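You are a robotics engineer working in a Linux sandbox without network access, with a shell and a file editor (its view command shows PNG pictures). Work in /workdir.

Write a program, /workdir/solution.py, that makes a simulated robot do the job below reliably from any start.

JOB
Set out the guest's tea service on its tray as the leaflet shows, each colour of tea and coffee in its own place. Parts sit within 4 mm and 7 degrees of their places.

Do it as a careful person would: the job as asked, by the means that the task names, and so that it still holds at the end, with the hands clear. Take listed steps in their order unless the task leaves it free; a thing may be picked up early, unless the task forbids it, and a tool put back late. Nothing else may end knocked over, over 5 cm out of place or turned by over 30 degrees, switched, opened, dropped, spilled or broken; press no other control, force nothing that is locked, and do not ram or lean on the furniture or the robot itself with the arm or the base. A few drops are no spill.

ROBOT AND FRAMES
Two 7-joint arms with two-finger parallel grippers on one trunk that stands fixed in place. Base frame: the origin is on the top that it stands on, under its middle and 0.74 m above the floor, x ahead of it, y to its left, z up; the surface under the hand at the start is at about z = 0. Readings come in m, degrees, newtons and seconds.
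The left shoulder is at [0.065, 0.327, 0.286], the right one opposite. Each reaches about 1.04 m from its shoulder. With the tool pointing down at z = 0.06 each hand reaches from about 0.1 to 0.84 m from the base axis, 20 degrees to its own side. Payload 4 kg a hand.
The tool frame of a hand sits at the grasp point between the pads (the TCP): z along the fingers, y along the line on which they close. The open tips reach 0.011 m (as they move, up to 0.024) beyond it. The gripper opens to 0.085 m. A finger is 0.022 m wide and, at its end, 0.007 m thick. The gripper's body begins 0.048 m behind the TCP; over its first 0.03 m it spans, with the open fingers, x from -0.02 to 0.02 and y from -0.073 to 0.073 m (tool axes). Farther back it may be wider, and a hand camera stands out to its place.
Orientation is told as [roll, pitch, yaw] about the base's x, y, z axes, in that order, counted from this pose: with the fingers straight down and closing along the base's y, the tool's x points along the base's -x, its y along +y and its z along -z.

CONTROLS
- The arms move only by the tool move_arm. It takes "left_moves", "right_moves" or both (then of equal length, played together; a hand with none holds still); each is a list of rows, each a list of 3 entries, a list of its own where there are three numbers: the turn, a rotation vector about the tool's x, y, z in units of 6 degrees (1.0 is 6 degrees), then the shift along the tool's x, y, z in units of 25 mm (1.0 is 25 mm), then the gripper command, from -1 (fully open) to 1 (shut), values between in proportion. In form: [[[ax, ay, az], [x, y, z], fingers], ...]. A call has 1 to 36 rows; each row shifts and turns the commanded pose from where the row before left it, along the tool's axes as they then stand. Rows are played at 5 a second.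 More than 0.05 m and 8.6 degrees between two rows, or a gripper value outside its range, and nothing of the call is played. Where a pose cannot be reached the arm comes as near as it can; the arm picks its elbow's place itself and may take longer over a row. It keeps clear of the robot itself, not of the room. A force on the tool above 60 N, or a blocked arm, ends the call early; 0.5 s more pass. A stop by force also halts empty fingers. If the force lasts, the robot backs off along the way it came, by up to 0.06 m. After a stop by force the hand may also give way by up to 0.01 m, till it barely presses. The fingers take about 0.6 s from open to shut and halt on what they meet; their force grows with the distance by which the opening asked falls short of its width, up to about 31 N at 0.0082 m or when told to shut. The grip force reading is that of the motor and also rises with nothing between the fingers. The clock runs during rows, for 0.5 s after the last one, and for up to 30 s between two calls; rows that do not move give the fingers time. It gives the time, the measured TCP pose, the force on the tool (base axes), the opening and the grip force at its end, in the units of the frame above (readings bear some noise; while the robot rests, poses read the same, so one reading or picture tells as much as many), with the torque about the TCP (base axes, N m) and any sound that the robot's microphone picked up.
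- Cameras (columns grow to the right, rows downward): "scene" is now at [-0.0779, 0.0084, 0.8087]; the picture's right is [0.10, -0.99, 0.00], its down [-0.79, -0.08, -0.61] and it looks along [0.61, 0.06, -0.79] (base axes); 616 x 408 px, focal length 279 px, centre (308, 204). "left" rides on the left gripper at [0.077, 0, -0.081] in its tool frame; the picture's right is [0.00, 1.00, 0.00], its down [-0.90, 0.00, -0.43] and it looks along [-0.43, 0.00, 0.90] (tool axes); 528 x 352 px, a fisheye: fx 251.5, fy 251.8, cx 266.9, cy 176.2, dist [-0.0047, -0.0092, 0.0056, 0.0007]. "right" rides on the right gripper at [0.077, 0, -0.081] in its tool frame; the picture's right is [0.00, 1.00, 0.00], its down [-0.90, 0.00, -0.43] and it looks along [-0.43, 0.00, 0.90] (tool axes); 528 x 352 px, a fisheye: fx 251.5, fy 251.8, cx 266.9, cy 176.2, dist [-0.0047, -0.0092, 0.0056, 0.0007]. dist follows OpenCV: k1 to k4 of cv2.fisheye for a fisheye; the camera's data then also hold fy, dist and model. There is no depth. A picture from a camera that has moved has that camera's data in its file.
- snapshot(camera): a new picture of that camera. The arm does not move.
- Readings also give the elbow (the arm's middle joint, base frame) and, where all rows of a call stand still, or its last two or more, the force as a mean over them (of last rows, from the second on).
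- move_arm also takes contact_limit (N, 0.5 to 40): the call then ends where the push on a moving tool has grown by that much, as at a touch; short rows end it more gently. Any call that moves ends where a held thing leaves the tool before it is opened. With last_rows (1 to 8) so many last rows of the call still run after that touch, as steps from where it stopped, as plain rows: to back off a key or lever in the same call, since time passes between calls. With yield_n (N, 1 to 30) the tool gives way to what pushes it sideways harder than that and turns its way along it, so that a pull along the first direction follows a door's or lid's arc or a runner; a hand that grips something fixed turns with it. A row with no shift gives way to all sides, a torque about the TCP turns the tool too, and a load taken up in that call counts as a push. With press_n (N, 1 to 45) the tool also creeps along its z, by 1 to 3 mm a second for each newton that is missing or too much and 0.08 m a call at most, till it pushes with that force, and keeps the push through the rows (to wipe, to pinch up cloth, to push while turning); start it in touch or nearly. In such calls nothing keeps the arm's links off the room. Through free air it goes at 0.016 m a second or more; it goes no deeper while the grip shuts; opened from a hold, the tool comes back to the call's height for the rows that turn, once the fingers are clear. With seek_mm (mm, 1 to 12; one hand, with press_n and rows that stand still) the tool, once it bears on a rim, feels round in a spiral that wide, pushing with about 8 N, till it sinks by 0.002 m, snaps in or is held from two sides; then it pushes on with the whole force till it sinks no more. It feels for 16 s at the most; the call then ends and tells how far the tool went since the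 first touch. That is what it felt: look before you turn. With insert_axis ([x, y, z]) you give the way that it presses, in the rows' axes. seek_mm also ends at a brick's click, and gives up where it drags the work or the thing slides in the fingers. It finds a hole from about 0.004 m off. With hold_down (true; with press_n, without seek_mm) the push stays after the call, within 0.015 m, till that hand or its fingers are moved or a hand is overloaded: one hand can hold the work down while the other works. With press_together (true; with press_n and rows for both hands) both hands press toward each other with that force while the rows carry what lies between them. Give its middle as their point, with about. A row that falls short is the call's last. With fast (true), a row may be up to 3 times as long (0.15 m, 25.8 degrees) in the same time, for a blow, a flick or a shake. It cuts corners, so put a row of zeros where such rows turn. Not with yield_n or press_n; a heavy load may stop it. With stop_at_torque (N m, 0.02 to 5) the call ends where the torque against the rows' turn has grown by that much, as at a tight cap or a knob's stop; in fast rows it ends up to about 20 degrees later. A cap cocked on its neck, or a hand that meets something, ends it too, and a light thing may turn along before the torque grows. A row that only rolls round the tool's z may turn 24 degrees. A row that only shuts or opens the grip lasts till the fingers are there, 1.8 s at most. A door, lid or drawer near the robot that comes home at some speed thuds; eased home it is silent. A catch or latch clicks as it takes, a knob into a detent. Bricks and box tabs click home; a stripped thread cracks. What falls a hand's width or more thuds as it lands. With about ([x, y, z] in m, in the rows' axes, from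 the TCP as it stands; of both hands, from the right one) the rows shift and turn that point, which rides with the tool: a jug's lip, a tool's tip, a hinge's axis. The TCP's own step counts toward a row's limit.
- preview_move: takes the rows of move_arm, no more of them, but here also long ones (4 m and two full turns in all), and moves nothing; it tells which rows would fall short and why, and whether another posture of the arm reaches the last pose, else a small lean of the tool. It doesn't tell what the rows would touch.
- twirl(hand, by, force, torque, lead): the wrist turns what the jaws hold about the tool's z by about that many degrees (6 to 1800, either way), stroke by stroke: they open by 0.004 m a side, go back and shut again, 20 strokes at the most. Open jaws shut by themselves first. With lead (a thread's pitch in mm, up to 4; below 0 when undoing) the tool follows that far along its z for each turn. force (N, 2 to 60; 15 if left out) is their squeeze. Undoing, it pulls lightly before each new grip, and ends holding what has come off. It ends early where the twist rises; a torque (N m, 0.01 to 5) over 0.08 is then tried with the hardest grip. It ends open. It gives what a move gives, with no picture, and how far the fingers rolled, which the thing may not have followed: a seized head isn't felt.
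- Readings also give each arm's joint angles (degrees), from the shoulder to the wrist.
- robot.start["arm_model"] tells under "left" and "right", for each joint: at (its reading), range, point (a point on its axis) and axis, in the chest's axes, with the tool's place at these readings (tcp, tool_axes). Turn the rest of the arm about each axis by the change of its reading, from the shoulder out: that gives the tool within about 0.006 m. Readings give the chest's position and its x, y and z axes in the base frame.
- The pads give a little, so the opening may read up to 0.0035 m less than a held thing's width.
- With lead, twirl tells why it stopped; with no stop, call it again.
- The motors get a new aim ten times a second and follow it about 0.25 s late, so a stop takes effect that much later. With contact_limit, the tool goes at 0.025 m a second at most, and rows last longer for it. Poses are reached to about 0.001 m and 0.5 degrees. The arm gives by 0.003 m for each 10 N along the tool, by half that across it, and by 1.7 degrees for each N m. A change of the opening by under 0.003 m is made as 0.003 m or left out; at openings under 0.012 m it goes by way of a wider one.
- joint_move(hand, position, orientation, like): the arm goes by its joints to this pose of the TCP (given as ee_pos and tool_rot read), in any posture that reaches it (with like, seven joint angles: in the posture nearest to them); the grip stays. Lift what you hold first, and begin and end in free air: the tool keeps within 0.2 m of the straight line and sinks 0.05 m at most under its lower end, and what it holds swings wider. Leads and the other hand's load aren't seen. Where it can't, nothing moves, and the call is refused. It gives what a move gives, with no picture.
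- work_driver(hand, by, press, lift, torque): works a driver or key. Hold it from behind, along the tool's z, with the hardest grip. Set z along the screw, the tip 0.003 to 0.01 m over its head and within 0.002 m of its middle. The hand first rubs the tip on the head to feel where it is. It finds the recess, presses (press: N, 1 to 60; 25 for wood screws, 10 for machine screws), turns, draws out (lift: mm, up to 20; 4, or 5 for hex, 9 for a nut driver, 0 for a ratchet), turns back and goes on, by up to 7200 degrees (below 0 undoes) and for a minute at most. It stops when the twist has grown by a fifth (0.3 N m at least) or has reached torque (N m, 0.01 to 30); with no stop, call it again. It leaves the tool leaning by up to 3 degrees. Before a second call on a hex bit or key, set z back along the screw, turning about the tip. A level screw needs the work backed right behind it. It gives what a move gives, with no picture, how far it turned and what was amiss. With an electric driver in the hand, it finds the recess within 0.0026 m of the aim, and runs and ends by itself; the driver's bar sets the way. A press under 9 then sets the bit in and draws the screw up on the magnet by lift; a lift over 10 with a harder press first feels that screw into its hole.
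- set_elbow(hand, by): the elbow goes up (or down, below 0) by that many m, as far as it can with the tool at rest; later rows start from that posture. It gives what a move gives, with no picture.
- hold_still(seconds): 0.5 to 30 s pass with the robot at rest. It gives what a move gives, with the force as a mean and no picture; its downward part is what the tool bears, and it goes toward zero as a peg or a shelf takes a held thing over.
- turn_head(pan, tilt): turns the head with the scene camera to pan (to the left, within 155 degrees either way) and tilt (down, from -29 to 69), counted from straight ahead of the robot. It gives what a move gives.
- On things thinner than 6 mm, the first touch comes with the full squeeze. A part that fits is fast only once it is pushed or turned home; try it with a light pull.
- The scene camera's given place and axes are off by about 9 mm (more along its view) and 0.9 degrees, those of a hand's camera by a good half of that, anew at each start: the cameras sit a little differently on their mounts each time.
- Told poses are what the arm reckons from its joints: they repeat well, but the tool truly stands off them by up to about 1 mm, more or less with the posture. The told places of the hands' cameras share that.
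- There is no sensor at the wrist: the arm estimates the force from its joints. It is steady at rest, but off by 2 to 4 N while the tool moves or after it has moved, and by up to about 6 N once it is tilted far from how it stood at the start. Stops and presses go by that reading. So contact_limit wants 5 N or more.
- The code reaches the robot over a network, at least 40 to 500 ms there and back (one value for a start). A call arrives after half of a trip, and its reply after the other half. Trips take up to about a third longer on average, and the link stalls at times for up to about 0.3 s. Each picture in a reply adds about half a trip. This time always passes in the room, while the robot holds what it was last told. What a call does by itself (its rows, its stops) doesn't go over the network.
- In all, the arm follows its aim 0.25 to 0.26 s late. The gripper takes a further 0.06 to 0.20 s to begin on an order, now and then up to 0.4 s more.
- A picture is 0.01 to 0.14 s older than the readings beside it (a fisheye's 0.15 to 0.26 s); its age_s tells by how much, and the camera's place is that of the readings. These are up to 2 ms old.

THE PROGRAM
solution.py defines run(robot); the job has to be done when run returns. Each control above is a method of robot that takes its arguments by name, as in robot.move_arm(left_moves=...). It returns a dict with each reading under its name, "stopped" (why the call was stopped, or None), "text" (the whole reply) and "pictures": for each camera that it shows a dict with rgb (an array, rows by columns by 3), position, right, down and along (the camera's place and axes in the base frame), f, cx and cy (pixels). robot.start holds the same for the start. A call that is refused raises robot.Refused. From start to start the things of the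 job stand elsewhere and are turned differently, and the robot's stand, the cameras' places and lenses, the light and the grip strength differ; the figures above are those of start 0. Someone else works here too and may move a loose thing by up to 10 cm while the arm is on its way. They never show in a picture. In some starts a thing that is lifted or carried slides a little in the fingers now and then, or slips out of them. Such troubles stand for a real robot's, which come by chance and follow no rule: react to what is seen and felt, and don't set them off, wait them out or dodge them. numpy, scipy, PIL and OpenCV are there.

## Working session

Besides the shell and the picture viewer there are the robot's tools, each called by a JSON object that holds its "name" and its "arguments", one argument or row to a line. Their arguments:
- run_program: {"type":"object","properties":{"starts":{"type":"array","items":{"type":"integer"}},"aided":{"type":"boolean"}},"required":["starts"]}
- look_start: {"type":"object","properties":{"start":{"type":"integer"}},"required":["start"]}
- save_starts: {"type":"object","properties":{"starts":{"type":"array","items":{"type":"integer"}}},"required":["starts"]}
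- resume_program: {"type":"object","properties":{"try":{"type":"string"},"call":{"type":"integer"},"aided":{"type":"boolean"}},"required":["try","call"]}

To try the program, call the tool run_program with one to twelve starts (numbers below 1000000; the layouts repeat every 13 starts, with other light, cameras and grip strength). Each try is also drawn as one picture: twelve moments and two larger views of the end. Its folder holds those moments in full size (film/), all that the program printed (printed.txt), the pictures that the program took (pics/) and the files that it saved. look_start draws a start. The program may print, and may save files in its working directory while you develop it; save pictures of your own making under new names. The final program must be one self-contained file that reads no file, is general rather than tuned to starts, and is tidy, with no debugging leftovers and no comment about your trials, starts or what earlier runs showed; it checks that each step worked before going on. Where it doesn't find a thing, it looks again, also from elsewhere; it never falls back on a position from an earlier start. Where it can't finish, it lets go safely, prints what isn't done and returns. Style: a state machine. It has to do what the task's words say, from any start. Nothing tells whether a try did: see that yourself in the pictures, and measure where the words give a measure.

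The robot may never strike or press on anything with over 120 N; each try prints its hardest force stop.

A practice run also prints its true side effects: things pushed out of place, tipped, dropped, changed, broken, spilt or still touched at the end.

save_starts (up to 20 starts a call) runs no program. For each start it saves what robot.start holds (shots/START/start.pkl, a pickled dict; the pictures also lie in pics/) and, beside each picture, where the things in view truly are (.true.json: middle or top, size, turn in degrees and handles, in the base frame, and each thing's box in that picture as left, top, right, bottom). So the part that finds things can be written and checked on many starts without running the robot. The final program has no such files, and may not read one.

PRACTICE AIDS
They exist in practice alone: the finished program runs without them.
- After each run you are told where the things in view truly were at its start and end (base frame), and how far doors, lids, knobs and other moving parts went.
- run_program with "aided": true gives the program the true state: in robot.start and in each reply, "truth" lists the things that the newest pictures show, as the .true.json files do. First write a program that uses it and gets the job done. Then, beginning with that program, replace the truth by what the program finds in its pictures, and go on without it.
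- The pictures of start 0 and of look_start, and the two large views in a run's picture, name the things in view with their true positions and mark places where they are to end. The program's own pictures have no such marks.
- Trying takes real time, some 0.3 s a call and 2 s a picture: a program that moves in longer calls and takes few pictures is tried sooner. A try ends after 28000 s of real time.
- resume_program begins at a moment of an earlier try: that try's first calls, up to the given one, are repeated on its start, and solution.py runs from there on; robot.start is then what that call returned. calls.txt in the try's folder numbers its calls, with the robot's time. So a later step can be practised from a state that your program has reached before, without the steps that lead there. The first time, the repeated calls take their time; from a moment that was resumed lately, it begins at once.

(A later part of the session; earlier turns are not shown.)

```bash
cd /workdir && cat src/e_parts.py src/f_finding.py
```

```text
# --------------------------------------------------------------------------- the parts and their places

PITCHES = (0, 10, -10, 20, -20, *range(30, 136, 15), *range(-30, -136, -15))


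@dataclass(frozen=True)
class Hold:
    """How the jaws take a part, in mm and degrees in the part's frame.

    The finger tips pass one of the spots by one of the depths; the jaws close along y, turned by one of the yaws, and
    lean about that line by one of the pitches. With feel, the tips first touch down on the part."""

    width: float
    squeeze: float
    spots: tuple
    depths: tuple
    yaws: tuple = (0,)
    pitches: tuple = PITCHES
    feel: bool = False


@dataclass(frozen=True, eq=False)
class Kind:
    """A sort of part.

    hue: its palest and deepest colour as (log r/g, log b/g), and the spread about them.
    fold: in how many turns about its upright axis it looks the same (0 for round).
    lying: the tilts at which it rests when it has fallen over, and rolls: its turns about its own axis then.
    body: the part without its handle."""

    name: str
    solid: Solid
    hue: tuple
    fold: int
    lying: tuple
    hold: Hold
    body: Solid = None
    rolls: tuple = (0, 180)

    @property
    def turns(self):
        return [Pose(R=about(EZ, yaw)) for yaw in range(0, 360, 360 // (self.fold or 24))]


BY_SIDES = Hold(37.4, 4.5, ((0, 0, 46),), (10, 7, 4))
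BY_WAIST = Hold(28.4, 4.5, ((0, 0, 15),), (6, 3, 0))

LOWER = Kind("lower divider", LOWER_DIVIDER, ((0.14, -0.28), (0.2, -0.6), 0.06), 2, (90,),
             Hold(3, 3, ((0, 0, 24),), (8,)))
UPPER = Kind("upper divider", UPPER_DIVIDER, ((0.3, 0.06), (0.7, 0.02), 0.07), 2, (90,),
             Hold(3, 3, ((20, 0, 30), (-20, 0, 30)), (10,)))
BREAKFAST = Kind("breakfast tea", CARTON, ((0.65, -0.06), (1.1, -0.08), 0.08), 4, (90,), BY_SIDES)
MINT = Kind("mint tea", CARTON, ((-0.35, -0.29), (-0.6, -0.5), 0.07), 4, (90,), BY_SIDES)
CAMOMILE = Kind("camomile tea", CARTON, ((0.13, -0.72), (0.17, -1.15), 0.07), 4, (90,), BY_SIDES)
BERRY = Kind("berry tea", CARTON, ((0.23, 0.4), (0.42, 0.7), 0.07), 4, (90,), BY_SIDES)
MILK = Kind("milk pot", MILK_POT, ((0.0, 0.0), (-0.05, 0.09), 0.035), 0, (79, 180),
            Hold(36.4, 4.0, ((0, 0, 25.5),), (13, 9, 6)))
TEAL = Kind("teal capsule", CAPSULE, ((-0.7, 0.03), (-2.6, 0.1), 0.14), 0, (102,), BY_WAIST)
GOLD = Kind("gold capsule", CAPSULE, ((0.12, -0.42), (0.25, -1.1), 0.09), 0, (102,), BY_WAIST)
WELCOME = Kind("welcome card", CARD, ((0.0, -0.04), (0.025, -0.085), 0.022), 2, (90,),
               Hold(4, 4, ((0, 0, 72),), (12,)))
WATER = Kind("water bottle", BOTTLE, ((-0.22, 0.17), (-0.36, 0.25), 0.03), 0, (90,),
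             Hold(29, 12, ((0, 0, 125.5),), (11,)))
PLATE = Kind("saucer", SAUCER, WHITE, 0, (),
             Hold(34, 9, ((0, 34.5, 12), (0, -34.5, 12)), (2,), pitches=(0,), feel=True))
COFFEE_CUP = Kind("cup", CUP, WHITE, 1, (86,),
                  Hold(56, 9, ((0, 0, 48), (0, 0, 36)), (16, 8, 4), yaws=tuple(range(-180, 180, 15))), CUP_BODY, (50, -50))


@dataclass(eq=False)
class Thing:
    """A part where it was seen last; studied once it has been looked at there from all sides."""

    kind: Kind
    pose: Pose
    merit: float = 0.0
    studied: bool = False

    @property
    def fallen(self):
        return self.pose.tilt > 35

    @property
    def middle(self):
        return self.pose(self.kind.solid.middle)

    @property
    def shape(self):
        return self.kind.solid, self.pose


@dataclass(frozen=True, eq=False)
class Place:
    """Where a part belongs, in mm and degrees in the tray's frame.

    entry is how deep the part goes in; drops are the heights from which it may be let go there."""

    kind: Kind
    at: tuple
    yaw: float
    entry: float
    drops: tuple = (0,)

    def on(self, tray):
        return tray @ level(*np.array(self.at) * MM, self.yaw)

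    def holds(self, thing, tray):
        """Whether the part sits in this place."""
        off = self.on(tray).inverse @ thing.pose
        return (thing.kind is self.kind and np.hypot(*off.p[:2]) < 4 * MM and abs(off.p[2]) < 3 * MM and off.tilt < 6
                and (not self.kind.fold or abs(wrap(off.yaw, 360 / self.kind.fold)) < 6))


def carton_place(kind, x, y):
    return Place(kind, (BOX[0] + 23.6 * x, BOX[1] + 23.6 * y, 8), 0, 40, drops=(0, 3, 6))


LEAFLET_STEPS = [
    Place(LOWER, (*BOX, 8), 90, 26),
    Place(UPPER, (*BOX, 8), 0, 32),
    carton_place(BREAKFAST, -1, -1), carton_place(MINT, -1, 1),
    carton_place(CAMOMILE, 1, -1), carton_place(BERRY, 1, 1),
    *(Place(kind, (CAPSULE_ROWS[kind.name], column, 7), 0, 8)
      for kind in (MILK, TEAL, GOLD) for column in CAPSULE_COLUMNS),
    *(Place(WATER, (*pocket, 7), 0, 20) for pocket in BOTTLE_POCKETS),
    Place(WELCOME, (*CARD_SLOT, 7.5), 90, 20),
    *(Place(PLATE, (*pocket, 7), 0, 8) for pocket in SAUCER_POCKETS),
    *(Place(COFFEE_CUP, (*pocket, 16), 90, 5) for pocket in SAUCER_POCKETS),
]


# --------------------------------------------------------------------------- the table and what stands on it

CELL = 3 * MM
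TILE = 0.05
TABLE_HUE = ((0.055, -0.085), (0.08, -0.125), 0.02)
MAT_HUE = ((-0.11, 0.11), (-0.16, 0.15), 0.025)


def tints(views, points, hue, blur=1.0):
    """For each view and point: how like the hue the picture is there, and how much that view counts."""
    likeness, weights = [], []
    for view in views:
        at = view.cells(view.project(points))
        likeness.append(cv2.GaussianBlur(view.likeness(hue), (0, 0), blur)[at])
        weights.append(~view.blocked[at] / np.linalg.norm(points - view.eye, axis=1) ** 2)
    return np.array(likeness), np.array(weights)


def mean_tint(views, points, hue, blur=1.0):
    likeness, weights = tints(views, points, hue, blur)
    return (likeness * weights).sum(axis=0) / (weights.sum(axis=0) + 1)


def clearance(points, shapes, enough=0.03):
    """The least distance from the points to the shapes (pairs of solid and pose), up to enough."""
    least = enough
    for solid, pose in shapes:
        near = points[np.linalg.norm(points - pose(solid.middle), axis=1) < solid.reach + least]
        if len(near):
            least = min(least, solid.distance(pose.inverse(near)).min())
    return least


class Table:
    """What stays put: the top, the tray, the mats, the leaflet, and things that are no part of the job."""

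    def __init__(self, tray, views):
        self.tray = tray
        self.frame = tray @ Pose([-0.45, -0.7, 0])
        self.size = (250, 440)
        self.cells = self.frame(np.array(list(np.ndindex(*self.size, 1))) * CELL)
        self.leaflet = self.find_leaflet(views)
        self.mats = self.find_mats(views)
        self.holders = []
        taken = self.under([(TRAY, tray), *self.mats], 6 * MM)
        bare = self.opened(mean_tint(views, self.cells, TABLE_HUE) > 0.5) | taken
        labels, _ = ndimage.label(bare)
        self.top = np.zeros(self.size, bool)
        self.top[ndimage.find_objects(labels)[labels[self.index(tray.p)] - 1]] = True
        local = self.leaflet.inverse(self.cells)
        self.behind_leaflet = ((local[:, 2] < 0) & (np.abs(local[:, 1]) < 0.216)).reshape(self.size)
        self.clutter = np.zeros((0, 3))

    def index(self, points):
        at = np.round(self.frame.inverse(points)[..., :2] / CELL).astype(int)
        return at[..., 0].clip(0, self.size[0] - 1), at[..., 1].clip(0, self.size[1] - 1)

    def opened(self, mask, size=3):
        return ndimage.binary_opening(mask.reshape(self.size), np.ones((size, size)))

    def under(self, shapes, margin):
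        """The cells that the shapes stand over."""
        mask = np.zeros(self.size, np.uint8)
        for solid, pose in shapes:
            cv2.fillConvexPoly(mask, cv2.convexHull(np.c_[self.index(pose(solid.skin))[::-1]].astype(np.int32)), 1)
        return ndimage.distance_transform_edt(mask == 0) * CELL <= margin

    def find_leaflet(self, views):
        shifts, best = grid(0.07, 0.1, 4 * MM), []
        for yaw in np.arange(-12, 12.1, 1.2):
            pose = self.tray @ Pose([-0.19, 0, 8 * MM], about(EZ, yaw) @ about(EY, 59))
            fits, seen = np.sum([agreement(LEAFLET, pose, view, shifts, 80) for view in views], axis=0)
            score = fits / (seen + 0.2)
            best.append((score.max(), pose.shifted(shifts[score.argmax()])))
        score, pose = max(best, key=lambda pair: pair[0])
        if score < 0.2:
            raise Trouble("the leaflet's stand was not found")
        return align(LEAFLET, pose, views, (10, 10, 0, 0, 0, 3)).pose

    def find_mats(self, views):
        labels, count = ndimage.label(self.opened(mean_tint(views, self.cells + EZ * MAT, MAT_HUE) > 0.4))
        patches = [self.cells[labels.ravel() == label] for label in range(1, count + 1)]
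        mats = []
        for side in (-1, 1):
            own = [patch for patch in patches
                   if len(patch) > 150 and 0.15 < side * self.tray.inverse(patch.mean(axis=0))[1] < 0.46]
            if own:
                centre, size, yaw = cv2.minAreaRect(np.vstack(own)[:, :2].astype(np.float32))
                x, y = (np.array(size) + CELL) / 2 / MM
                mats.append((Solid(Block((-x, -y, 0), (x, y, MAT / MM))), level(*centre, 0, yaw)))
        return mats

    def map_clutter(self, views, things):
        """Notes where things stand that are no part of the job, from the colour of the top."""
        bare = np.zeros(len(self.cells), bool)
        for hue, z in ((TABLE_HUE, 0.0), (MAT_HUE, MAT)):
            likeness, weights = tints(views, self.cells + EZ * z, hue)
            bare |= ((likeness > 0.3) & (weights > 0)).any(axis=0)
        known = self.under([(TRAY, self.tray), *self.mats, *(thing.shape for thing in things)], 12 * MM)
        strange = (~bare & (weights > 0).any(axis=0)).reshape(self.size) & ~known & ~self.behind_leaflet
        strange = self.opened(strange & ndimage.binary_erosion(self.top, iterations=5), 5)
        spread = np.indices(self.size).sum(axis=0) % 2 == 0
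        self.clutter = np.vstack([self.cells[(strange & spread).ravel()] + EZ * z for z in (0.02, 0.04, 0.06)])

    def inside_mat(self, points):
        """How far the points lie inside a mat's border; below zero outside."""
        return np.max([np.full(len(points), -1.0)] + [(mat.pieces[0].half - np.abs(pose.inverse(points)))[:, :2].min(axis=1)
                                                      for mat, pose in self.mats], axis=0)

    def on_tray(self, point):
        return bool((np.abs(self.tray.inverse(point)) < TRAY.pieces[0].half)[:2].all())

    def supports(self, points):
        """The lowest and the highest level at which a part may stand at each of the points."""
        local, inside = self.tray.inverse(points), self.inside_mat(points)
        deck = np.max([(np.abs(local - piece.middle) < piece.half)[:, :2].all(axis=1) * 2 * piece.half[2]
                       for piece in TRAY.pieces], axis=0)
        return np.c_[np.where(deck > 0, 7.5 * MM, MAT * (inside > 6 * MM)), np.maximum(deck, MAT * (inside > -0.02))]

    @property
    def shapes(self):
        return [(TRAY, self.tray), (LEAFLET_STAND, self.leaflet), *self.mats, *self.holders]


# --------------------------------------------------------------------------- finding the parts

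def best_views(views, point, most=3):
    """The views that show a point best, each with a weight."""
    weighed = [(view.eye[2] ** 0.5 / np.linalg.norm(view.eye - point) ** 2.5, view) for view in views
               if view.sees(point + grid(0.02, 0.02, 0.02)).mean() > 0.3]
    weighed = sorted(weighed, key=lambda pair: -pair[0])[:most]
    return [(weight / weighed[0][0], view) for weight, view in weighed]


def edge_fits(solid, pose, view, others=()):
    """How well each visible point of the outline lies on an edge of the picture, from -1 to 1."""
    points, tangents = visible_outline(solid, pose, view, others)
    if len(points) < 3:
        return np.zeros(0)
    pixels, normals, _ = view.trace(points, tangents)
    return (view.flow[view.cells(pixels)] * doubled(normals)).sum(axis=1)


def evidence(kind, pose, views, others=()):
    """How well the pictures bear out the part at this pose: its edges, its colour, and how much of it shows."""
    edges = colour = shown = tinted = 0.0
    for weight, view in best_views(views, pose(kind.solid.middle)):
        fits = edge_fits(kind.solid, pose, view, others)
        share = weight / len(kind.solid.outline(pose.inverse(view.eye))[0])
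        edges, shown = edges + share * fits.sum(), shown + share * len(fits)
        core = pose(kind.solid.core)
        core = core[unhidden(core, view, others)]
        colour += weight * view.likeness(kind.hue)[view.cells(view.project(core))].sum()
        tinted += weight * len(core)
    return edges / (shown + 0.05), colour / (tinted + 2), shown


def merit(kind, pose, views, others=()):
    edges, colour, shown = evidence(kind, pose, views, others)
    return edges * min(1.0, 0.5 + colour / 0.7) if shown > 0.2 else 0.0


def stances(kind, fallen):
    """The ways a part may be turned, standing or lying."""
    step = np.degrees(4.5 * MM / kind.solid.reach)
    if fallen:
        return [about(EZ, yaw) @ about(EY, tilt) @ about(EZ, 90) for tilt in kind.lying
                for yaw in (np.arange(0, 360, 1.4 * step) if tilt < 180 else [0])]
    return [about(EZ, yaw) for yaw in (np.arange(0, 360 / kind.fold, step) if kind.fold > 1 else [0])]


def rest_height(solid, R):
    return -(solid.skin @ R[2]).min()


def suspects(kind, fallen, cells, views, table):
    """The poses at which the part's outline and colour best match the pictures, best first."""
    body, turns = kind.body or kind.solid, stances(kind, fallen)
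    if kind.fold == 2 and not fallen:
        cells = cells[table.inside_mat(cells) > 0.01]
    if not turns or not len(cells):
        return []
    floors = table.supports(cells)
    middles = cells + EZ * (floors.mean(axis=1) + rest_height(body, turns[0]) + body.middle @ turns[0][2])[:, None]
    tint = mean_tint(views, middles, kind.hue, blur=2.0)
    chosen = np.flatnonzero(tint > 0.18)
    keys = np.floor(cells[chosen, :2] / TILE) @ [1000, 1]
    tiles = sorted((chosen[keys == key] for key in np.unique(keys)), key=lambda tile: -np.sort(tint[tile])[-30:].sum())
    found = []
    for tile in tiles[:200 if len(turns) == 1 else 20]:
        twice = tile[floors[tile, 1] > floors[tile, 0]]
        spots = np.vstack([cells[tile] + EZ * floors[tile, :1], cells[twice] + EZ * floors[twice, 1:]])
        centre, seeing, best = spots.mean(axis=0), best_views(views, middles[tile].mean(axis=0)), []
        for R in turns:
            pose = Pose(centre - R @ body.middle * [1, 1, 0] + EZ * rest_height(body, R), R)
            total, shown = np.zeros(len(spots)), 0.25
            for weight, view in seeing:
                fits, seen = agreement(body, pose, view, spots - centre, most=50)
                total, shown = total + weight * fits, shown + weight * seen
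            score = total / shown + 0.2 * tint[np.r_[tile, twice]]
            best.append((score.max(), pose.shifted(spots[score.argmax()] - centre)))
        found += sorted(best, key=lambda pair: -pair[0])[:2 if fallen else 1]
    return [pose for _, pose in sorted(found, key=lambda pair: -pair[0])]


def with_handle(pose, views):
    """Turns a cup about its axis to where the pictures show its handle."""
    def score(turned):
        total = 0.0
        for view in views:
            rod = turned(HANDLE.pieces[0].points)
            rod = rod[unhidden(rod, view, [(CUP_BODY, pose)])]
            total += (edge_fits(HANDLE, turned, view, [(CUP_BODY, pose)]) - 0.2).sum()
            total += 0.6 * (view.likeness(WHITE)[view.cells(view.project(rod))] - 0.5).sum()
        return total

    turns = [pose @ Pose(R=about(EZ, spin)) for spin in range(0, 360, 5)]
    return max((turned for turned in turns if turned(HANDLE.skin)[:, 2].min() > -6 * MM), key=score, default=pose)


def settle(kind, pose, views, table, others=(), spans=(4, 2.5, 1.5, 1.5), favour=0.06):
    """Fits a part to the pictures: level on what is under it, unless a tilted pose is better by favour."""
    solid = kind.solid
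    views = [view for _, view in best_views(views, pose(solid.middle))]
    spin = 6 if kind.fold else 0
    starts, fits = [pose], []
    if pose.tilt < 35:
        middle = pose(solid.middle)
        floors = table.supports(middle[None])[0]
        for floor in set(floors):
            flat = level(*middle[:2], floor, pose.yaw) @ Pose(-solid.middle * [1, 1, 0])
            flat = align(solid, flat, views, (6, 6, 0, 0, 0, spin), spans, others).pose
            fits.append((merit(kind, flat, views, others) * (1 + favour), flat))
        if floors[0] < floors[1] and kind.fold != 2:
            flat = max(fits, key=lambda pair: pair[0])[1].at_height(floors.mean())
            starts += [flat.turned(about(EZ, yaw) @ EX * 0.3, flat(solid.middle)) for yaw in range(0, 360, 60)]
    for start in starts:
        free = align(solid, start, views, (6, 6, 4, 10, 10, spin), spans, others, axes=start.R).pose
        fits.append((merit(kind, free, views, others), free))
    score, pose = max(fits, key=lambda pair: pair[0])
    return Thing(kind, pose, score)


def overlap(thing, other):
    """Whether two parts claim the same room."""
    apart = np.linalg.norm(thing.middle - other.middle)
    return apart < 0.015 or apart < 0.15 and any(
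        clearance(a.pose(np.vstack([a.kind.solid.core, a.kind.solid.skin])), [b.shape]) < -1.2 * MM - 0.04 * apart
        for a, b in ((thing, other), (other, thing)))


def detect(wanted, views, table, known, near=None):
    """Looks in the views for the wanted parts (a list of kinds), clear of the known ones: standing, then lying."""
    found, guesses = [], []
    for fallen, enough in ((False, 0.52), (True, 0.4)):
        missing = list(wanted)
        for thing in found:
            missing.remove(thing.kind)
        free = ndimage.binary_dilation(table.top, iterations=2) & ~table.behind_leaflet
        cells = table.cells[(free & ~table.under([thing.shape for thing in known + found], 0)).ravel()]
        if near is not None:
            cells = cells[np.linalg.norm((cells - near)[:, :2], axis=1) < 0.16]
        for kind in dict.fromkeys(missing):
            for pose in suspects(kind, fallen, cells, views, table)[:2 * missing.count(kind) + 3]:
                others = [thing.shape for thing in known + found if np.linalg.norm(thing.pose.p - pose.p) < 0.15]
                if kind.body:
                    seeing = [view for _, view in best_views(views, pose.p)]
                    pose = align(kind.body, pose, seeing, (6, 6, 3, 4, 4, 0), axes=pose.R).pose
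                    pose = with_handle(pose, seeing)
                if merit(kind, pose, views, others) > 0.15:
                    guesses.append(settle(kind, pose, views, table, others))
        for guess in sorted(guesses, key=lambda thing: -thing.merit):
            if guess.merit > enough and guess.kind in missing and not any(overlap(guess, other) for other in known + found):
                missing.remove(guess.kind)
                found.append(guess)
    return found



def in_hand(kind, held, view, keen):
    """The held part's pose in the tool's frame, from a picture.

    The part may have slid along the pads or swung about the line between them; keen takes any sign of that."""
    solid, pose, closing = kind.solid, view.tool @ held, view.tool.R[:, 1]
    axes, spin = np.c_[np.cross(closing, pose.R[:, 2]), closing, pose.R[:, 2]], 3 * (kind.fold == 1)

    def fitted(start, slack):
        fit = align(solid, start, [view], slack, (5, 3, 1.5, 1.5), axes=axes, pivot=start(solid.middle * EZ))
        return merit(kind, fit.pose, [view]), fit.pose

    if kind.fold == 2:
        return held
    steady = fitted(pose, (1.0, 0.5, 0, 0, 0, spin))
    shifts, guesses = grid(0.006, 0.012, 0.002)[:, [0, 2, 1]] @ axes.T, []
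    for swing in range(-30, 31, 3):
        swung = pose.turned(closing * np.radians(swing), view.tool(EZ * 0.012))
        fits, seen = agreement(solid, swung, view, shifts)
        score = fits / (seen + 0.1) - 0.003 * abs(swing) - 5 * np.linalg.norm(shifts, axis=1)
        guesses.append((score.max(), swung.shifted(shifts[score.argmax()])))
    choices = [(steady[0] + 0.06 * (not keen), steady[1])]
    for start in [pose] + [start for _, start in sorted(guesses, key=lambda pair: -pair[0])[:3]]:
        score, slid = fitted(start, (3, 0.4, 4, 0, 6, spin))
        choices.append((score - 6 * slid.apart(pose, solid.core), slid))
    return view.tool.inverse @ max(choices, key=lambda pair: pair[0])[1]
```

```bash
cd /workdir && cat src/g_planning.py
```

```text
# --------------------------------------------------------------------------- planning

ROOMY = 6 * MM
LIFT = 0.07


def inside_box(points, low, high):
    return points[((points > low) & (points < high)).all(axis=1)]


class Obstacles:
    """What a hand and its load have to keep clear of: known shapes, and points on other things."""

    def __init__(self, shapes, clutter):
        self.shapes, self.clutter = shapes, clutter
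        self.skins = [pose(solid.skin) for solid, pose in shapes]
        self.boxes = [(skin.min(axis=0), skin.max(axis=0)) for skin in self.skins]

    def gaps(self, solid, pose, enough):
        """The distances from the solid to the table and to each shape that is nearer than enough."""
        points, inverse = pose(solid.skin), pose.inverse
        low, high = points.min(axis=0) - enough, points.max(axis=0) + enough
        gaps = [points[:, 2].min()]
        for (other, place), skin, (least, most) in zip(self.shapes, self.skins, self.boxes):
            if (low < most).all() and (high > least).all():
                mine, theirs = inside_box(points, least - enough, most + enough), inside_box(skin, low, high)
                gaps.append(min(other.distance(place.inverse(mine)).min(initial=enough),
                                solid.distance(inverse(theirs)).min(initial=enough)))
        return np.minimum(gaps, enough)

    def crowding(self, solid, pose):
        """How much of the clutter is in the solid's way."""
        near = self.clutter[np.linalg.norm(self.clutter - pose(solid.middle), axis=1) < solid.reach]
        return np.clip(1 - solid.distance(pose.inverse(near)) / ROOMY, 0, 2).sum()

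    def clear(self, solid, pose, margin):
        return self.gaps(solid, pose, margin).min() >= margin


@lru_cache(maxsize=None)
def grips(kind):
    """The tool's poses in the part's frame that fit the part, each with a cost."""
    hold, found = kind.hold, []
    own = Obstacles([(kind.solid, Pose(EZ))], None)
    for spot, (rank, depth), yaw, pitch in itertools.product(hold.spots, enumerate(hold.depths), hold.yaws, hold.pitches):
        R = pointing(180 + yaw, pitch)
        grip = Pose((np.array(spot) + R[:, 2] * (depth - tip_reach(hold.width))) * MM, R)
        if hold.feel or all(own.clear(hand(hold.width + gap, hold.width), grip.shifted(EZ), 2.5 * MM) for gap in (8, 16)):
            found.append((0.35 * rank + 0.1 * hold.spots.index(spot) + (yaw / 160) ** 2, grip))
    return found


def lean_cost(R):
    """What speaks against the tool's axes: its lean, and the slope of the line on which it closes."""
    lean, slope = angle_between(R[:, 2], -EZ), abs(np.degrees(np.arcsin(R[2, 1])))
    return (lean / 25) ** 2 + (slope / 14) ** 2 if lean < 70 and slope < 40 else np.inf


def reach_cost(arm, tool, obstacles):
    """What speaks against the arm's posture at a pose of the tool, and the angle of its last joint there."""
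    posture = arm.chain.posture(tool)
    if posture is None or arm.chain.posture(tool.shifted(EZ * LIFT), margin=2) is None:
        return np.inf, 0.0
    points = arm.chain.forward(np.radians(posture))[1]
    links = np.vstack([np.linspace(points[a], points[b], 12) for a, b in ((1, 3), (3, 5), (5, 6))])
    if clearance(links, obstacles.shapes, 0.07) < 0.07:
        return np.inf, 0.0
    stretched, straight_wrist = max(0, 35 - posture[3]) / 15, max(0, 15 - abs(posture[5])) / 10
    return stretched ** 2 + straight_wrist ** 2 + (posture[6] / 220) ** 4, posture[6]


@dataclass
class Stance:
    """One end of a move: the part's pose, the opening (mm) of the jaws around it and the angle of the last joint."""

    cost: float
    part: Pose
    opening: float
    wrist: float


def stances_at(arm, poses, grip, hold, obstacles, gaps, drops=(0,)):
    """The ways in which the arm can have the part at each of the poses; gaps maps a finger's gap to its cost."""
    found = []
    for pose in poses:
        cost = lean_cost(pose.R @ grip.R)
        if cost < np.inf:
            reach, wrist = reach_cost(arm, pose @ grip, obstacles)
            cost += reach
        options = []
        for drop, (gap, extra) in itertools.product(drops, gaps.items()):
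            extra += 0.12 * drop
            if cost == np.inf or options and min(option.cost for option in options) <= cost + extra:
                continue
            part, opening = pose.shifted(EZ * drop * MM), max(hold.width + 2 * gap, 13)
            jaws = hand(opening, hold.width)
            room = obstacles.gaps(jaws, part @ grip, ROOMY)
            if room.min() > 0.6 * MM:
                extra += 4 * ((1 - room / ROOMY) ** 3).sum() + 2 * np.log1p(obstacles.crowding(jaws, part @ grip))
                options.append(Stance(cost + extra, part, opening, wrist))
        found += sorted(options, key=lambda option: option.cost)[:1]
    return found


PICK_GAPS = {7: 0.0, 5: 0.2, 3: 0.8, 2: 1.6}
RELEASE_GAPS = {5: 0.0, 3: 0.1, 1.7: 0.4}


@dataclass
class Plan:
    """How an arm brings a part to a place, or to a free spot if place is None.

    grip is the tool's pose in the part's frame, goal the part's pose when it is let go; openings are in mm."""

    cost: float
    arm: Arm
    thing: Thing
    grip: Pose
    goal: Pose
    taking: float
    leaving: float
    place: Place = None

    @property
    def entry(self):
        """Over how long a way down the part is guided at its goal."""
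        return (self.place.entry if self.place else 12) * MM

    @property
    def drop(self):
        return self.goal.p[2] - self.place.at[2] * MM if self.place else 0.0


def plan_move(thing, goals, place, arms, obstacles, limit=np.inf):
    """The cheapest way to bring the part to one of the goals, or None; arms maps each arm to the cost of using it."""
    kind, best = thing.kind, None
    starts = [thing.pose @ turned for turned in kind.turns]
    bounds = [(rank + min(lean_cost(start.R @ grip.R) for start in starts)
               + min(lean_cost(goal.R @ grip.R) for goal in goals) + extra, rank + extra, arm, grip)
              for rank, grip in grips(kind) for arm, extra in arms.items()]
    for bound, cost, arm, grip in sorted(bounds, key=lambda entry: entry[0]):
        if bound >= limit:
            break
        picks = stances_at(arm, starts, grip, kind.hold, obstacles, PICK_GAPS)
        puts = picks and stances_at(arm, goals, grip, kind.hold, obstacles, RELEASE_GAPS, place.drops if place else (0,))
        for pick, put in itertools.product(picks, puts):
            total = cost + pick.cost + put.cost + abs(pick.wrist - put.wrist) / 300
            if total < (best.cost if best else limit):
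                turned = thing.pose.inverse @ pick.part
                best = Plan(total, arm, thing, turned @ grip, put.part @ turned.inverse, pick.opening, put.opening, place)
                limit = min(limit, 0.8 * total - 0.2)
    return best


def plan_put(plan, held, goals, place, obstacles):
    """The plan changed to the cheapest of the goals for a part that is already in the hand, or None."""
    arm, drops = plan.arm, place.drops if place else (0,)
    puts = stances_at(arm, goals, held.inverse, plan.thing.kind.hold, obstacles, RELEASE_GAPS, drops)
    put = min(puts, key=lambda stance: stance.cost + abs(stance.wrist - arm.joints[6]) / 100, default=None)
    return put and replace(plan, goal=put.part, leaving=put.opening, place=place)


def free_spots(thing, table, shapes, count=3):
    """Level spots near the part that have the most room around them."""
    taken = table.under([(TRAY, table.tray), *table.holders, *shapes], 0) | table.behind_leaflet | ~table.top
    taken[table.index(table.clutter)] = True
    room = ndimage.distance_transform_edt(~taken).ravel() * CELL
    inside, size = table.inside_mat(table.cells), min(thing.kind.solid.reach, 0.05)
    score = np.minimum(room, 0.1) - 0.08 * np.linalg.norm(table.cells - thing.middle, axis=1)
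    score[(room < size + 0.012) | (np.abs(inside) < size)] = -np.inf
    spots = []
    while len(spots) < count and score.max() > -np.inf:
        best = score.argmax()
        spots.append(table.cells[best] + EZ * MAT * (inside[best] > 0))
        score[np.linalg.norm(table.cells - spots[-1], axis=1) < 0.06] = -np.inf
    return spots


def resting(kind, spots, turns):
    """The part's poses on each of the spots, turned to each of the given axes."""
    return [Pose(spot - R @ kind.solid.middle * [1, 1, 0] + EZ * rest_height(kind.body or kind.solid, R), R)
            for spot in spots for R in turns]


def standing_on(spots, kind):
    return resting(kind, spots, [about(EZ, yaw) for yaw in range(0, 360, 30)])


def lying_on(spots, kind):
    """Poses of the part on its side with its top toward the robot, from which it can be stood up."""
    return resting(kind, spots, [about(EZ, yaw) @ about(EY, kind.lying[0]) @ about(EZ, roll)
                                 for yaw in (150, 180, 210) for roll in kind.rolls])


def way_out(tool, height):
    """The tool's pose drawn up to a height, square to the line on which the jaws close."""
    up = EZ - tool.R[:, 1] * tool.R[2, 1]
    return tool.shifted(up * (height - tool.p[2]) / up[2])


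def carrying_route(arm, goal, obstacles, loads, lowest):
    """Poses up, across and down to goal, as low as clears everything; loads are solids with their poses in the tool."""
    start = arm.aimed
    for height in np.arange(max(lowest, min(start.p[2], goal.p[2])), 0.5, 0.012):
        up, over = arm.raised(start, height), arm.raised(goal, height)
        across = [up, *arm.line(up, over, arm.joints, 0.015)[0]]
        if all(obstacles.clear(solid, pose @ held, 0.014) for solid, held in loads for pose in across):
            return [start.at_height(min(up.p[2], start.p[2] + LIFT)), up, over,
                    goal.at_height(min(over.p[2], goal.p[2] + LIFT)), goal]
    raise Trouble("there is no free way")


def viewpoint(arm, target, distance, side):
    """A pose from which the hand camera looks at target, the hand turned by about side from the line of the arm."""
    azimuth = heading(target - arm.chain.shoulder)
    choices = sorted((abs(tilt - 12) / 15 + abs(wrap(yaw - side)) / 40, tilt, yaw)
                     for tilt in (12, 0, 25, -15, -30) for yaw in range(0, 360, 15))
    for _, tilt, yaw in choices:
        R = pointing(azimuth + yaw, 25.5 - tilt)
        pose = Pose(target - R @ (CAMERA + distance * GAZE), R)
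        pose = pose.at_height(max(pose.p[2], 0.33 if pose.p[0] < 0.42 else 0.2))
        if arm.chain.posture(pose, margin=8) is not None:
            return pose
    return None
```

```bash
cd /workdir && cat src/h_job.py
```

```text
# --------------------------------------------------------------------------- the job

SURVEY_SPOTS = [(-0.03, 0.28), (0.11, 0.34), (0.12, 0.0), (0.11, -0.37), (0.0, -0.27), (-0.17, -0.35)]
NUDGES = [(0, 0), (0, 0), (1, 0), (-1, 0), (0, 1), (0, -1), (2, 0), (-2, 0), (0, 2), (0, -2)]
HEADROOM = 10 * MM
EASY = 8.0


class State(Enum):
    FIND_TRAY = auto()
    SURVEY = auto()
    SEARCH = auto()
    STUDY = auto()
    CHOOSE = auto()
    DETOUR = auto()
    APPROACH = auto()
    GRASP = auto()
    CARRY = auto()
    AIM = auto()
    FOLLOW_TRAY = auto()
    SEAT = auto()
    RELEASE = auto()
    VERIFY = auto()
    RECOVER = auto()
    INSPECT = auto()
    FINISH = auto()
    DONE = auto()


class Job:
    """The state machine: each state is the method of its name, and returns the state that follows."""

    def __init__(self, robot):
        self.rig = Rig(robot)
        self.arms = [Arm(self.rig, side) for side in ("right", "left")]
        self.arm = None             # the arm in use; the other one is parked
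        self.tray = self.table = None
        self.loose = []             # the parts that are not yet in place
        self.seated = {}            # the places that are filled, each with its part
        self.last_seen = []         # spots from which a part has gone
        self.subject = None         # the part that needs a closer look or a detour
        self.plan = None
        self.held = None            # the pose of the held part in the tool's frame
        self.target = None          # the tool's pose that seats it
        self.misses = 0             # how often it has not gone in
        self.tries = Counter()

    def run(self):
        state = State.FIND_TRAY
        while state is not State.DONE:
            try:
                state = getattr(self, state.name.lower())()
            except Trouble as trouble:
                print(f"{state.name.lower()}: {trouble}")
                state = State.RECOVER if self.may_try("recover", 30) else State.FINISH

    # ---- what is known

    def may_try(self, what, most):
        self.tries[what] += 1
        return self.tries[what] <= most

    def shapes(self, but=None):
        return [thing.shape for thing in [*self.loose, *self.seated.values()] if thing is not but]

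    def around(self, point, but=None):
        """The shapes that may hide something at the point."""
        return [(solid, pose) for solid, pose in self.shapes(but) + self.table.holders
                if np.linalg.norm(pose(solid.middle) - point) < solid.reach + 0.11]

    def covers(self, thing):
        """The shapes that may hide the part."""
        return self.around(thing.middle, but=thing) + [(TRAY.walls, self.tray)] * self.table.on_tray(thing.middle)

    def obstacles(self, but=None):
        return Obstacles(self.table.shapes + self.shapes(but), self.table.clutter)

    def open_places(self):
        return [place for place in LEAFLET_STEPS if place not in self.seated]

    def goals(self, place):
        return [place.on(self.tray) @ turned for turned in place.kind.turns]

    def spots(self, thing):
        return free_spots(thing, self.table, self.shapes(but=thing))

    def missing(self):
        kinds = Counter(place.kind for place in self.open_places()) - Counter(thing.kind for thing in self.loose)
        return list(kinds.elements())

    def lose(self, thing, where=None):
        self.loose.remove(thing)
        self.last_seen.append(thing.middle if where is None else where)

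    def gone(self, thing, views):
        """Whether the views show that the part is no longer where it was."""
        others = self.covers(thing)
        if evidence(thing.kind, thing.pose, views, others)[2] < 0.6:
            return False
        fit = align(thing.kind.solid, thing.pose, views, (3, 3, 3, 0, 0, 0), (6, 3, 1.5), others)
        return merit(thing.kind, fit.pose, views, others) < 0.25

    def measure(self, thing, views, **options):
        """The part as the views show it near where it was, or None."""
        seen = settle(thing.kind, thing.pose, views, self.table, self.covers(thing), (8, 4, 2.5, 1.5, 1.5), **options)
        return seen if seen.merit > 0.32 else None

    def tray_near(self, point, views, others):
        """The tray as the views show it around a point."""
        return align(TRAY, self.tray, views, (3, 3, 0, 0, 0, 0.1), (5, 3, 1.5, 1.5), others, pivot=point, focus=point)

    def note(self, thing, seen, views):
        """Notes a part's measured pose; on the tray, that is counted from the tray in the same views."""
        thing.pose = seen.pose
        if self.table.on_tray(thing.middle):
            thing.pose = self.tray @ self.tray_near(thing.middle, views, self.around(thing.middle)).pose.inverse @ seen.pose

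    def move_tray(self, pose):
        for thing in self.seated.values():
            thing.pose = pose @ self.tray.inverse @ thing.pose
        self.tray = pose
        if self.table:
            self.table.tray = pose

    # ---- moving the empty hand

    def use(self, arm):
        if self.arm not in (None, arm):
            self.travel(self.arm.home)
        self.arm = arm

    def travel(self, goal):
        """Rises until the swing to above goal is clear, swings there and comes down."""
        arm = self.arm
        obstacles = self.obstacles() if self.table else Obstacles([], None)
        for height in (0.2, 0.25, 0.3, 0.35, 0.4):
            if arm.pose.p[2] < height - 0.01:
                arm.go(arm.raised(arm.aimed, height), pace=0.04, rest=0)
            over = arm.raised(goal, height)
            sweep = arm.sweep(over)
            if sweep and all(obstacles.clear(hand(85), pose, 0.035) for pose in sweep):
                arm.swing(over)
                if arm.off(goal)[0] > 3 * MM:
                    arm.go(goal, pace=0.04, rest=2)
                return
        raise Trouble(f"there is no free way for the {arm.side} hand")

    def look_at(self, target, distance, sides):
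        """Pictures of the target from each of the sides that the arm in use can reach."""
        views = []
        for side in sides:
            pose = viewpoint(self.arm, target, distance, side)
            if pose is not None:
                self.travel(pose)
                views.append(self.arm.look())
        return views

    def arm_for(self, point):
        return self.arms[int(point[1] > -0.02)]

    # ---- states: looking

    def find_tray(self):
        """Parks the arms, then finds the tray with the head's camera."""
        for arm in self.arms:
            arm.go(arm.raised(arm.aimed, 0.36))
            arm.swing(arm.home)
        for pan, spread in ((None, 20), (0, 20), (30, 180), (-25, 180)):
            if pan is not None:
                self.rig.call("turn_head", pan=pan, tilt=52)
            view = View(self.rig.call("snapshot", camera="scene")["pictures"]["scene"])
            score, pose = seek_tray([view], level(0.53, 0.15, 0), (0.16, 0.55), spread)
            if score > 0.42:
                self.tray = align(TRAY, pose, [view], (30, 30, 0, 0, 0, 5)).pose
                return State.SURVEY
        print("The tray was not found.")
        return State.FINISH

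    def survey_with(self, arm):
        """Pictures of the tray and of the arm's side of the table; on the first visit they calibrate its camera."""
        self.use(arm)
        outward = (self.tray.p - arm.chain.shoulder) * [1, 1, 0]
        middle = self.tray.p - unit(outward) * np.clip(np.linalg.norm(outward) - 0.62, 0, 0.12)
        views = of_tray = self.look_at(middle + EZ * 0.01, 0.28, (90, 180, 270))
        for spot in SURVEY_SPOTS:
            if self.arm_for(self.tray([*spot, 0])) is arm:
                views = views + self.look_at(self.tray([*spot, 0]), 0.32, (180,))
        if self.arm_for(self.tray.p + EY * 0.1) is arm:
            views = views + self.look_at(self.tray([-0.1, 0, 0.1]), 0.3, (180,))
        if of_tray and not arm.calibrated:
            mount, fit = calibrate(views, seek_tray(of_tray, self.tray, (0.05, 0.05), 6)[1])
            if fit.support > 0.6:
                arm.mount, arm.cast = mount, colour_cast(of_tray, fit.pose)
                self.move_tray(fit.pose)
            for view in views:
                view.cast = arm.cast
        return views if arm.calibrated else []

    def survey(self):
        """Looks over the whole table and finds the parts that are not yet in place."""
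        if not self.may_try("survey", 5):
            return State.FINISH
        views = [view for arm in sorted(self.arms, key=lambda arm: arm is self.arm_for(self.tray.p + EY * 0.1))
                 for view in self.survey_with(arm)]
        if len(views) < 5:
            raise Trouble("the hand cameras do not show the tray")
        first = self.table is None
        if first:
            self.table = Table(self.tray, views)
        self.loose = detect([place.kind for place in self.open_places()], views, self.table, list(self.seated.values()))
        self.last_seen = []
        if first:
            self.table.holders = [(HOLDER, thing.pose) for thing in self.loose if thing.kind.fold == 2]
            self.table.map_clutter(views, self.loose)
        return State.CHOOSE

    def search(self):
        """Looks again where something has gone from its spot."""
        spot = self.last_seen.pop() * [1, 1, 0]
        self.use(self.arm_for(spot))
        views = self.look_at(spot, 0.28, (110, 250, 180))
        for thing in list(self.loose):
            if np.linalg.norm((thing.middle - spot)[:2]) < 0.13 and self.gone(thing, views):
                self.loose.remove(thing)
        self.loose += detect(self.missing(), views, self.table, [*self.loose, *self.seated.values()], near=spot)
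        return State.CHOOSE

    def study(self):
        """Measures an awkward part, and what stands around it, from all sides."""
        thing = self.subject
        self.use(self.arm_for(thing.middle))
        views = self.look_at(thing.middle, 0.22, (60, 120, 180, 240, 300))
        seen = self.measure(thing, views)
        if seen is None:
            self.lose(thing)
        else:
            self.note(thing, seen, views)
            thing.studied = True
        return State.CHOOSE

    def inspect(self):
        """Looks over the finished tray; what has left its place is sought and set in again."""
        self.use(self.arm_for(self.tray.p))
        views = self.look_at(self.tray.p, 0.28, (110, 250, 180))
        for place, thing in list(self.seated.items()):
            if self.gone(thing, views):
                del self.seated[place]
                self.last_seen.append(thing.middle)
        return State.CHOOSE if self.open_places() and self.may_try("inspect", 2) else State.FINISH

    # ---- states: planning

    def cheapest(self, choices, limit=np.inf):
        """The best plan among the choices: each a part, its goals, their place and an extra cost."""
        best = None
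        for thing, goals, place, extra in choices:
            arms = {arm: extra + 0.5 * (arm is not self.arm) for arm in self.arms if arm.calibrated}
            if goals:
                best = plan_move(thing, goals, place, arms, self.obstacles(but=thing), best.cost if best else limit) or best
        return best

    def choose(self):
        """Plans the leaflet's next step."""
        if not self.open_places():
            return State.INSPECT
        place = self.open_places()[0]
        for thing in self.loose:
            if place.holds(thing, self.tray):
                self.loose.remove(thing)
                self.seated[place] = thing
                return State.CHOOSE
        if self.last_seen:
            return State.SEARCH
        things = [thing for thing in self.loose if thing.kind is place.kind]
        if not things:
            return State.SURVEY
        if not self.may_try(place, 20):
            return State.FINISH
        things = [thing for thing in self.loose if self.table.on_tray(thing.middle) and (
            thing.kind is place.kind or np.linalg.norm(thing.middle - place.on(self.tray).p) < 0.07)] or things
        self.plan = self.cheapest([(thing, self.goals(place), place, 0) for thing in things
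                                   if thing.kind is place.kind and not thing.fallen], EASY)
        if self.plan:
            return State.APPROACH
        self.subject = min(things, key=lambda thing: (thing.kind is place.kind, self.tries[thing], thing.pose.tilt))
        return State.DETOUR if self.subject.studied else State.STUDY

    def detour(self):
        """Plans for an awkward part: a harder move to its place, standing it on a free spot, or laying it anew."""
        thing, place = self.subject, self.open_places()[0]
        spots, fresh = self.spots(thing), self.may_try(thing, 1)
        choices = [(thing, standing_on(spots, thing.kind), None, 3 if fresh or thing.fallen else 30)]
        if thing.fallen:
            choices.append((thing, lying_on(spots, thing.kind), None, 8 if fresh else 30))
        elif thing.kind is place.kind:
            choices.append((thing, self.goals(place), place, 0))
        self.plan = self.cheapest(choices)
        if self.plan is None:
            thing.studied = False
            if self.may_try("no way", 4):
                return State.CHOOSE
            print(f"No way was found to move the {thing.kind.name}.")
            return State.FINISH
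        return State.APPROACH

    # ---- states: moving one part

    def approach(self):
        """Hovers over the part and measures it from two sides."""
        plan, arm, thing = self.plan, self.plan.arm, self.plan.thing
        self.use(arm)
        if arm.asked < FULL_OPEN:
            arm.open_to(FULL_OPEN)
        tool, obstacles = thing.pose @ plan.grip, self.obstacles()
        behind = tool.shifted(-tool.R[:, 2] * 0.045)
        for height in np.arange(tool.p[2] + 0.045, 0.3, 0.01):
            hovers = [arm.raised(pose, height) for pose in
                      [behind.shifted(tool.R[:, 1] * [1, 1, 0] * side) for side in (-0.04, 0.04, 0)] + [way_out(tool, height)]]
            if all(obstacles.clear(hand(85), pose, 0.015) and not obstacles.crowding(hand(85), pose) for pose in hovers):
                break
        self.travel(hovers[0])
        views = [arm.look()]
        arm.go(hovers[1], rest=2)
        views.append(arm.look())
        for other in list(self.loose):
            if other is not thing and np.linalg.norm(other.middle - thing.middle) < 0.17 and self.gone(other, views):
                self.lose(other)
        seen = self.measure(thing, views)
        if seen is None:
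            self.lose(thing)
        if self.last_seen:
            return State.CHOOSE
        moved = np.linalg.norm(seen.middle - thing.middle) > 7 * MM or angle_between(seen.pose.R[:, 2], thing.pose.R[:, 2]) > 8
        thing.pose = seen.pose
        if moved:
            return State.CHOOSE
        tool, arm.asked = thing.pose @ plan.grip, plan.taking * MM
        arm.go(arm.raised(way_out(tool, height), height), rest=0)
        arm.go(way_out(tool, tool.p[2] + 0.04), pace=0.02)
        return State.GRASP

    def grasp(self):
        """Comes down around the part, makes sure that it is still there, and closes the jaws."""
        plan, arm, thing = self.plan, self.arm, self.plan.thing
        hold, tool = thing.kind.hold, thing.pose @ plan.grip
        if arm.feel(tool.p + EZ * 3 * MM * hold.feel, 4 * MM) < 2 * MM and not self.gone(thing, [arm.look()]):
            if hold.feel:
                thing.pose = thing.pose.shifted(EZ * (arm.feel(tool.p - EZ * 4 * MM, 0.8 * MM, TOUCH - 1) - 3 * MM))
                tool = thing.pose @ plan.grip
                arm.go(tool)
            if arm.close_on(hold.width * MM, hold.squeeze * MM):
                self.held = tool.shifted(tool.R @ (tool.inverse(arm.pose.p) * [1, 0, 1])).inverse @ thing.pose
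                self.misses = 0
                return State.CARRY
            arm.open_to(plan.taking * MM)
        arm.go(way_out(arm.aimed, tool.p[2] + LIFT))
        self.lose(thing)
        return State.CHOOSE

    def carry(self):
        """Lifts the part and brings it over its goal, higher than anything near the way."""
        plan, arm, thing = self.plan, self.arm, self.plan.thing
        over = plan.goal.shifted(EZ * (plan.entry + HEADROOM)) @ self.held.inverse
        loads = [(hand(round(arm.opening / MM)), Pose()), (thing.kind.solid, self.held)]
        load = (arm.pose @ self.held)(thing.kind.solid.skin)
        others = np.vstack([self.table.clutter + EZ * 0.04,
                            *(other.pose(other.kind.solid.skin) for other in self.loose if other is not thing)])
        near = cKDTree(np.linspace(load.mean(axis=0), plan.goal.p, 20)[:, :2]).query(others[:, :2])[0] < 0.11
        lowest = others[near, 2].max(initial=0) + 0.012 + arm.pose.p[2] - load[:, 2].min()
        route = carrying_route(arm, over, self.obstacles(but=thing), loads, lowest)
        arm.go(arm.aimed.shifted(EZ * 0.012), pace=0.006, rest=0)
        arm.go(*route, pace=0.025, rest=2)
        return State.AIM

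    def aim(self):
        """Finds the tool's pose that puts the held part at its goal, from a picture of both."""
        plan, arm, thing = self.plan, self.arm, self.plan.thing
        if not arm.holding:
            raise Trouble(f"the {thing.kind.name} has slipped out")
        view = arm.look()
        before, self.held = self.held, in_hand(thing.kind, self.held, view, keen=self.misses == 1)
        if self.held.apart(before, thing.kind.solid.skin) > 5 * MM and self.may_try((thing, "slid"), 5):
            return self.replan(plan.place)
        goal = plan.goal
        if plan.place:
            tray = self.tray_near(goal.p, [view], self.around(goal.p, but=thing) + [(thing.kind.solid, arm.pose @ self.held)])
            if tray.support < 0.2 and self.may_try((plan.place, "tray"), 1):
                return State.FOLLOW_TRAY
            goal = tray.pose @ self.tray.inverse @ goal
        self.target = goal.shifted(self.tray.R @ [*NUDGES[self.misses], 0] * MM) @ self.held.inverse
        return State.SEAT

    def replan(self, place):
        """Plans anew for the part in the hand: to its place if the grip still allows that, else to a free spot."""
        plan, thing = self.plan, self.plan.thing
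        obstacles, spots = self.obstacles(but=thing), self.spots(thing)
        if place:
            choices = [(self.goals(place), place)]
        else:
            choices = [([plan.goal], None)]
        choices.append(([thing.pose] if thing.kind.fold == 2 else standing_on(spots, thing.kind), None))
        choices.append(([thing.pose] + (lying_on(spots, thing.kind) if thing.kind.lying else []), None))
        for goals, place in choices:
            changed = plan_put(plan, self.held, goals, place, obstacles)
            if changed:
                self.plan = changed
                return State.CARRY
        raise Trouble(f"there is nowhere to put the {thing.kind.name}")

    def follow_tray(self):
        """Looks for the tray from higher up, since it does not show where it stood."""
        arm, thing = self.arm, self.plan.thing
        arm.go(arm.raised(arm.aimed, arm.pose.p[2] + 0.12), rest=2)
        view = arm.look()
        fit = align(TRAY, seek_tray([view], self.tray, (0.11, 0.11), 30)[1], [view], (8, 8, 0, 0, 0, 3),
                    others=[(thing.kind.solid, arm.pose @ self.held)])
        if fit.support > 0.35 and fit.pose.apart(self.tray, TRAY.skin) > 4 * MM:
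            self.move_tray(fit.pose)
        return self.replan(self.plan.place)

    def seat(self):
        """Lowers the part until it touches, and checks by the height that it has gone in."""
        plan, arm, target = self.plan, self.arm, self.target
        over = target.shifted(EZ * (plan.entry + HEADROOM))
        beyond = 0 if plan.drop > MM else 4 * MM
        arm.go(over, pace=0.01)
        short = arm.feel(target.p - EZ * beyond, 1.2 * MM) - beyond
        if 2.5 * MM < short < plan.entry / 2:
            arm.feel(target.p - EZ * beyond, 1.2 * MM, 2 * TOUCH)
        if short < plan.entry / 2 or not arm.holding:
            return State.RELEASE
        arm.go(over, pace=0.008, rest=2)
        self.misses += 1
        if self.misses == len(NUDGES):
            raise Trouble(f"the {plan.thing.kind.name} does not go in")
        return State.AIM

    def release(self):
        """Lets go and backs off."""
        plan, arm = self.plan, self.arm
        arm.open_to(plan.leaving * MM, rest=3)
        self.held = None
        plan.thing.pose, plan.thing.studied = plan.goal.shifted(-EZ * plan.drop), False
        tool = arm.aimed
        arm.go(way_out(tool, tool.p[2] + 0.02), pace=0.008, rest=0)
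        arm.go(way_out(tool, tool.p[2] + 0.055), rest=0)
        arm.open_to(FULL_OPEN, rest=3)
        return State.VERIFY

    def verify(self):
        """Checks in a picture that the part has come to stand where it should."""
        plan, thing = self.plan, self.plan.thing
        views = [self.arm.look()]
        seen = self.measure(thing, views, favour=0.25)
        if seen:
            self.note(thing, seen, views)
            if plan.place is None or plan.place.holds(thing, self.tray):
                return State.CHOOSE
        self.subject = thing
        return State.STUDY

    # ---- states: when something has gone wrong, and the end

    def let_go(self):
        """Sets down what the hand still holds right where it is, and backs off."""
        arm = self.arm
        while arm.holding and arm.pose.p[2] > 0 and arm.feel(arm.aimed.p - EZ * 0.05, 2 * MM) < 2 * MM:
            pass
        self.lose(self.plan.thing, (arm.pose @ self.held).p)
        self.held = None
        arm.open_to(self.plan.taking * MM, rest=3)
        arm.go(arm.raised(arm.aimed, arm.pose.p[2] + LIFT), pace=0.015)

    def recover(self):
        """Puts back what is still in the hand; what has slipped out is sought where the hand stood."""
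        if self.table is None:
            return State.FIND_TRAY if self.may_try("start", 3) else State.FINISH
        if self.held is None:
            return State.CHOOSE
        if self.arm.holding and self.may_try((self.plan.thing, "put back"), 2):
            self.plan, self.misses = replace(self.plan, goal=self.plan.thing.pose, place=None), 0
            return self.replan(None)
        self.let_go()
        return State.CHOOSE

    def finish(self):
        """Frees and parks the hands, and tells what is not done."""
        for place in self.open_places():
            print(f"Not done: the {place.kind.name} is not in its place.")
        try:
            if self.held is not None:
                self.let_go()
            if self.arm is not None:
                self.travel(self.arm.home)
        except Trouble as trouble:
            print(f"finish: {trouble}")
        return State.DONE


def run(robot):
    Job(robot).run()
```

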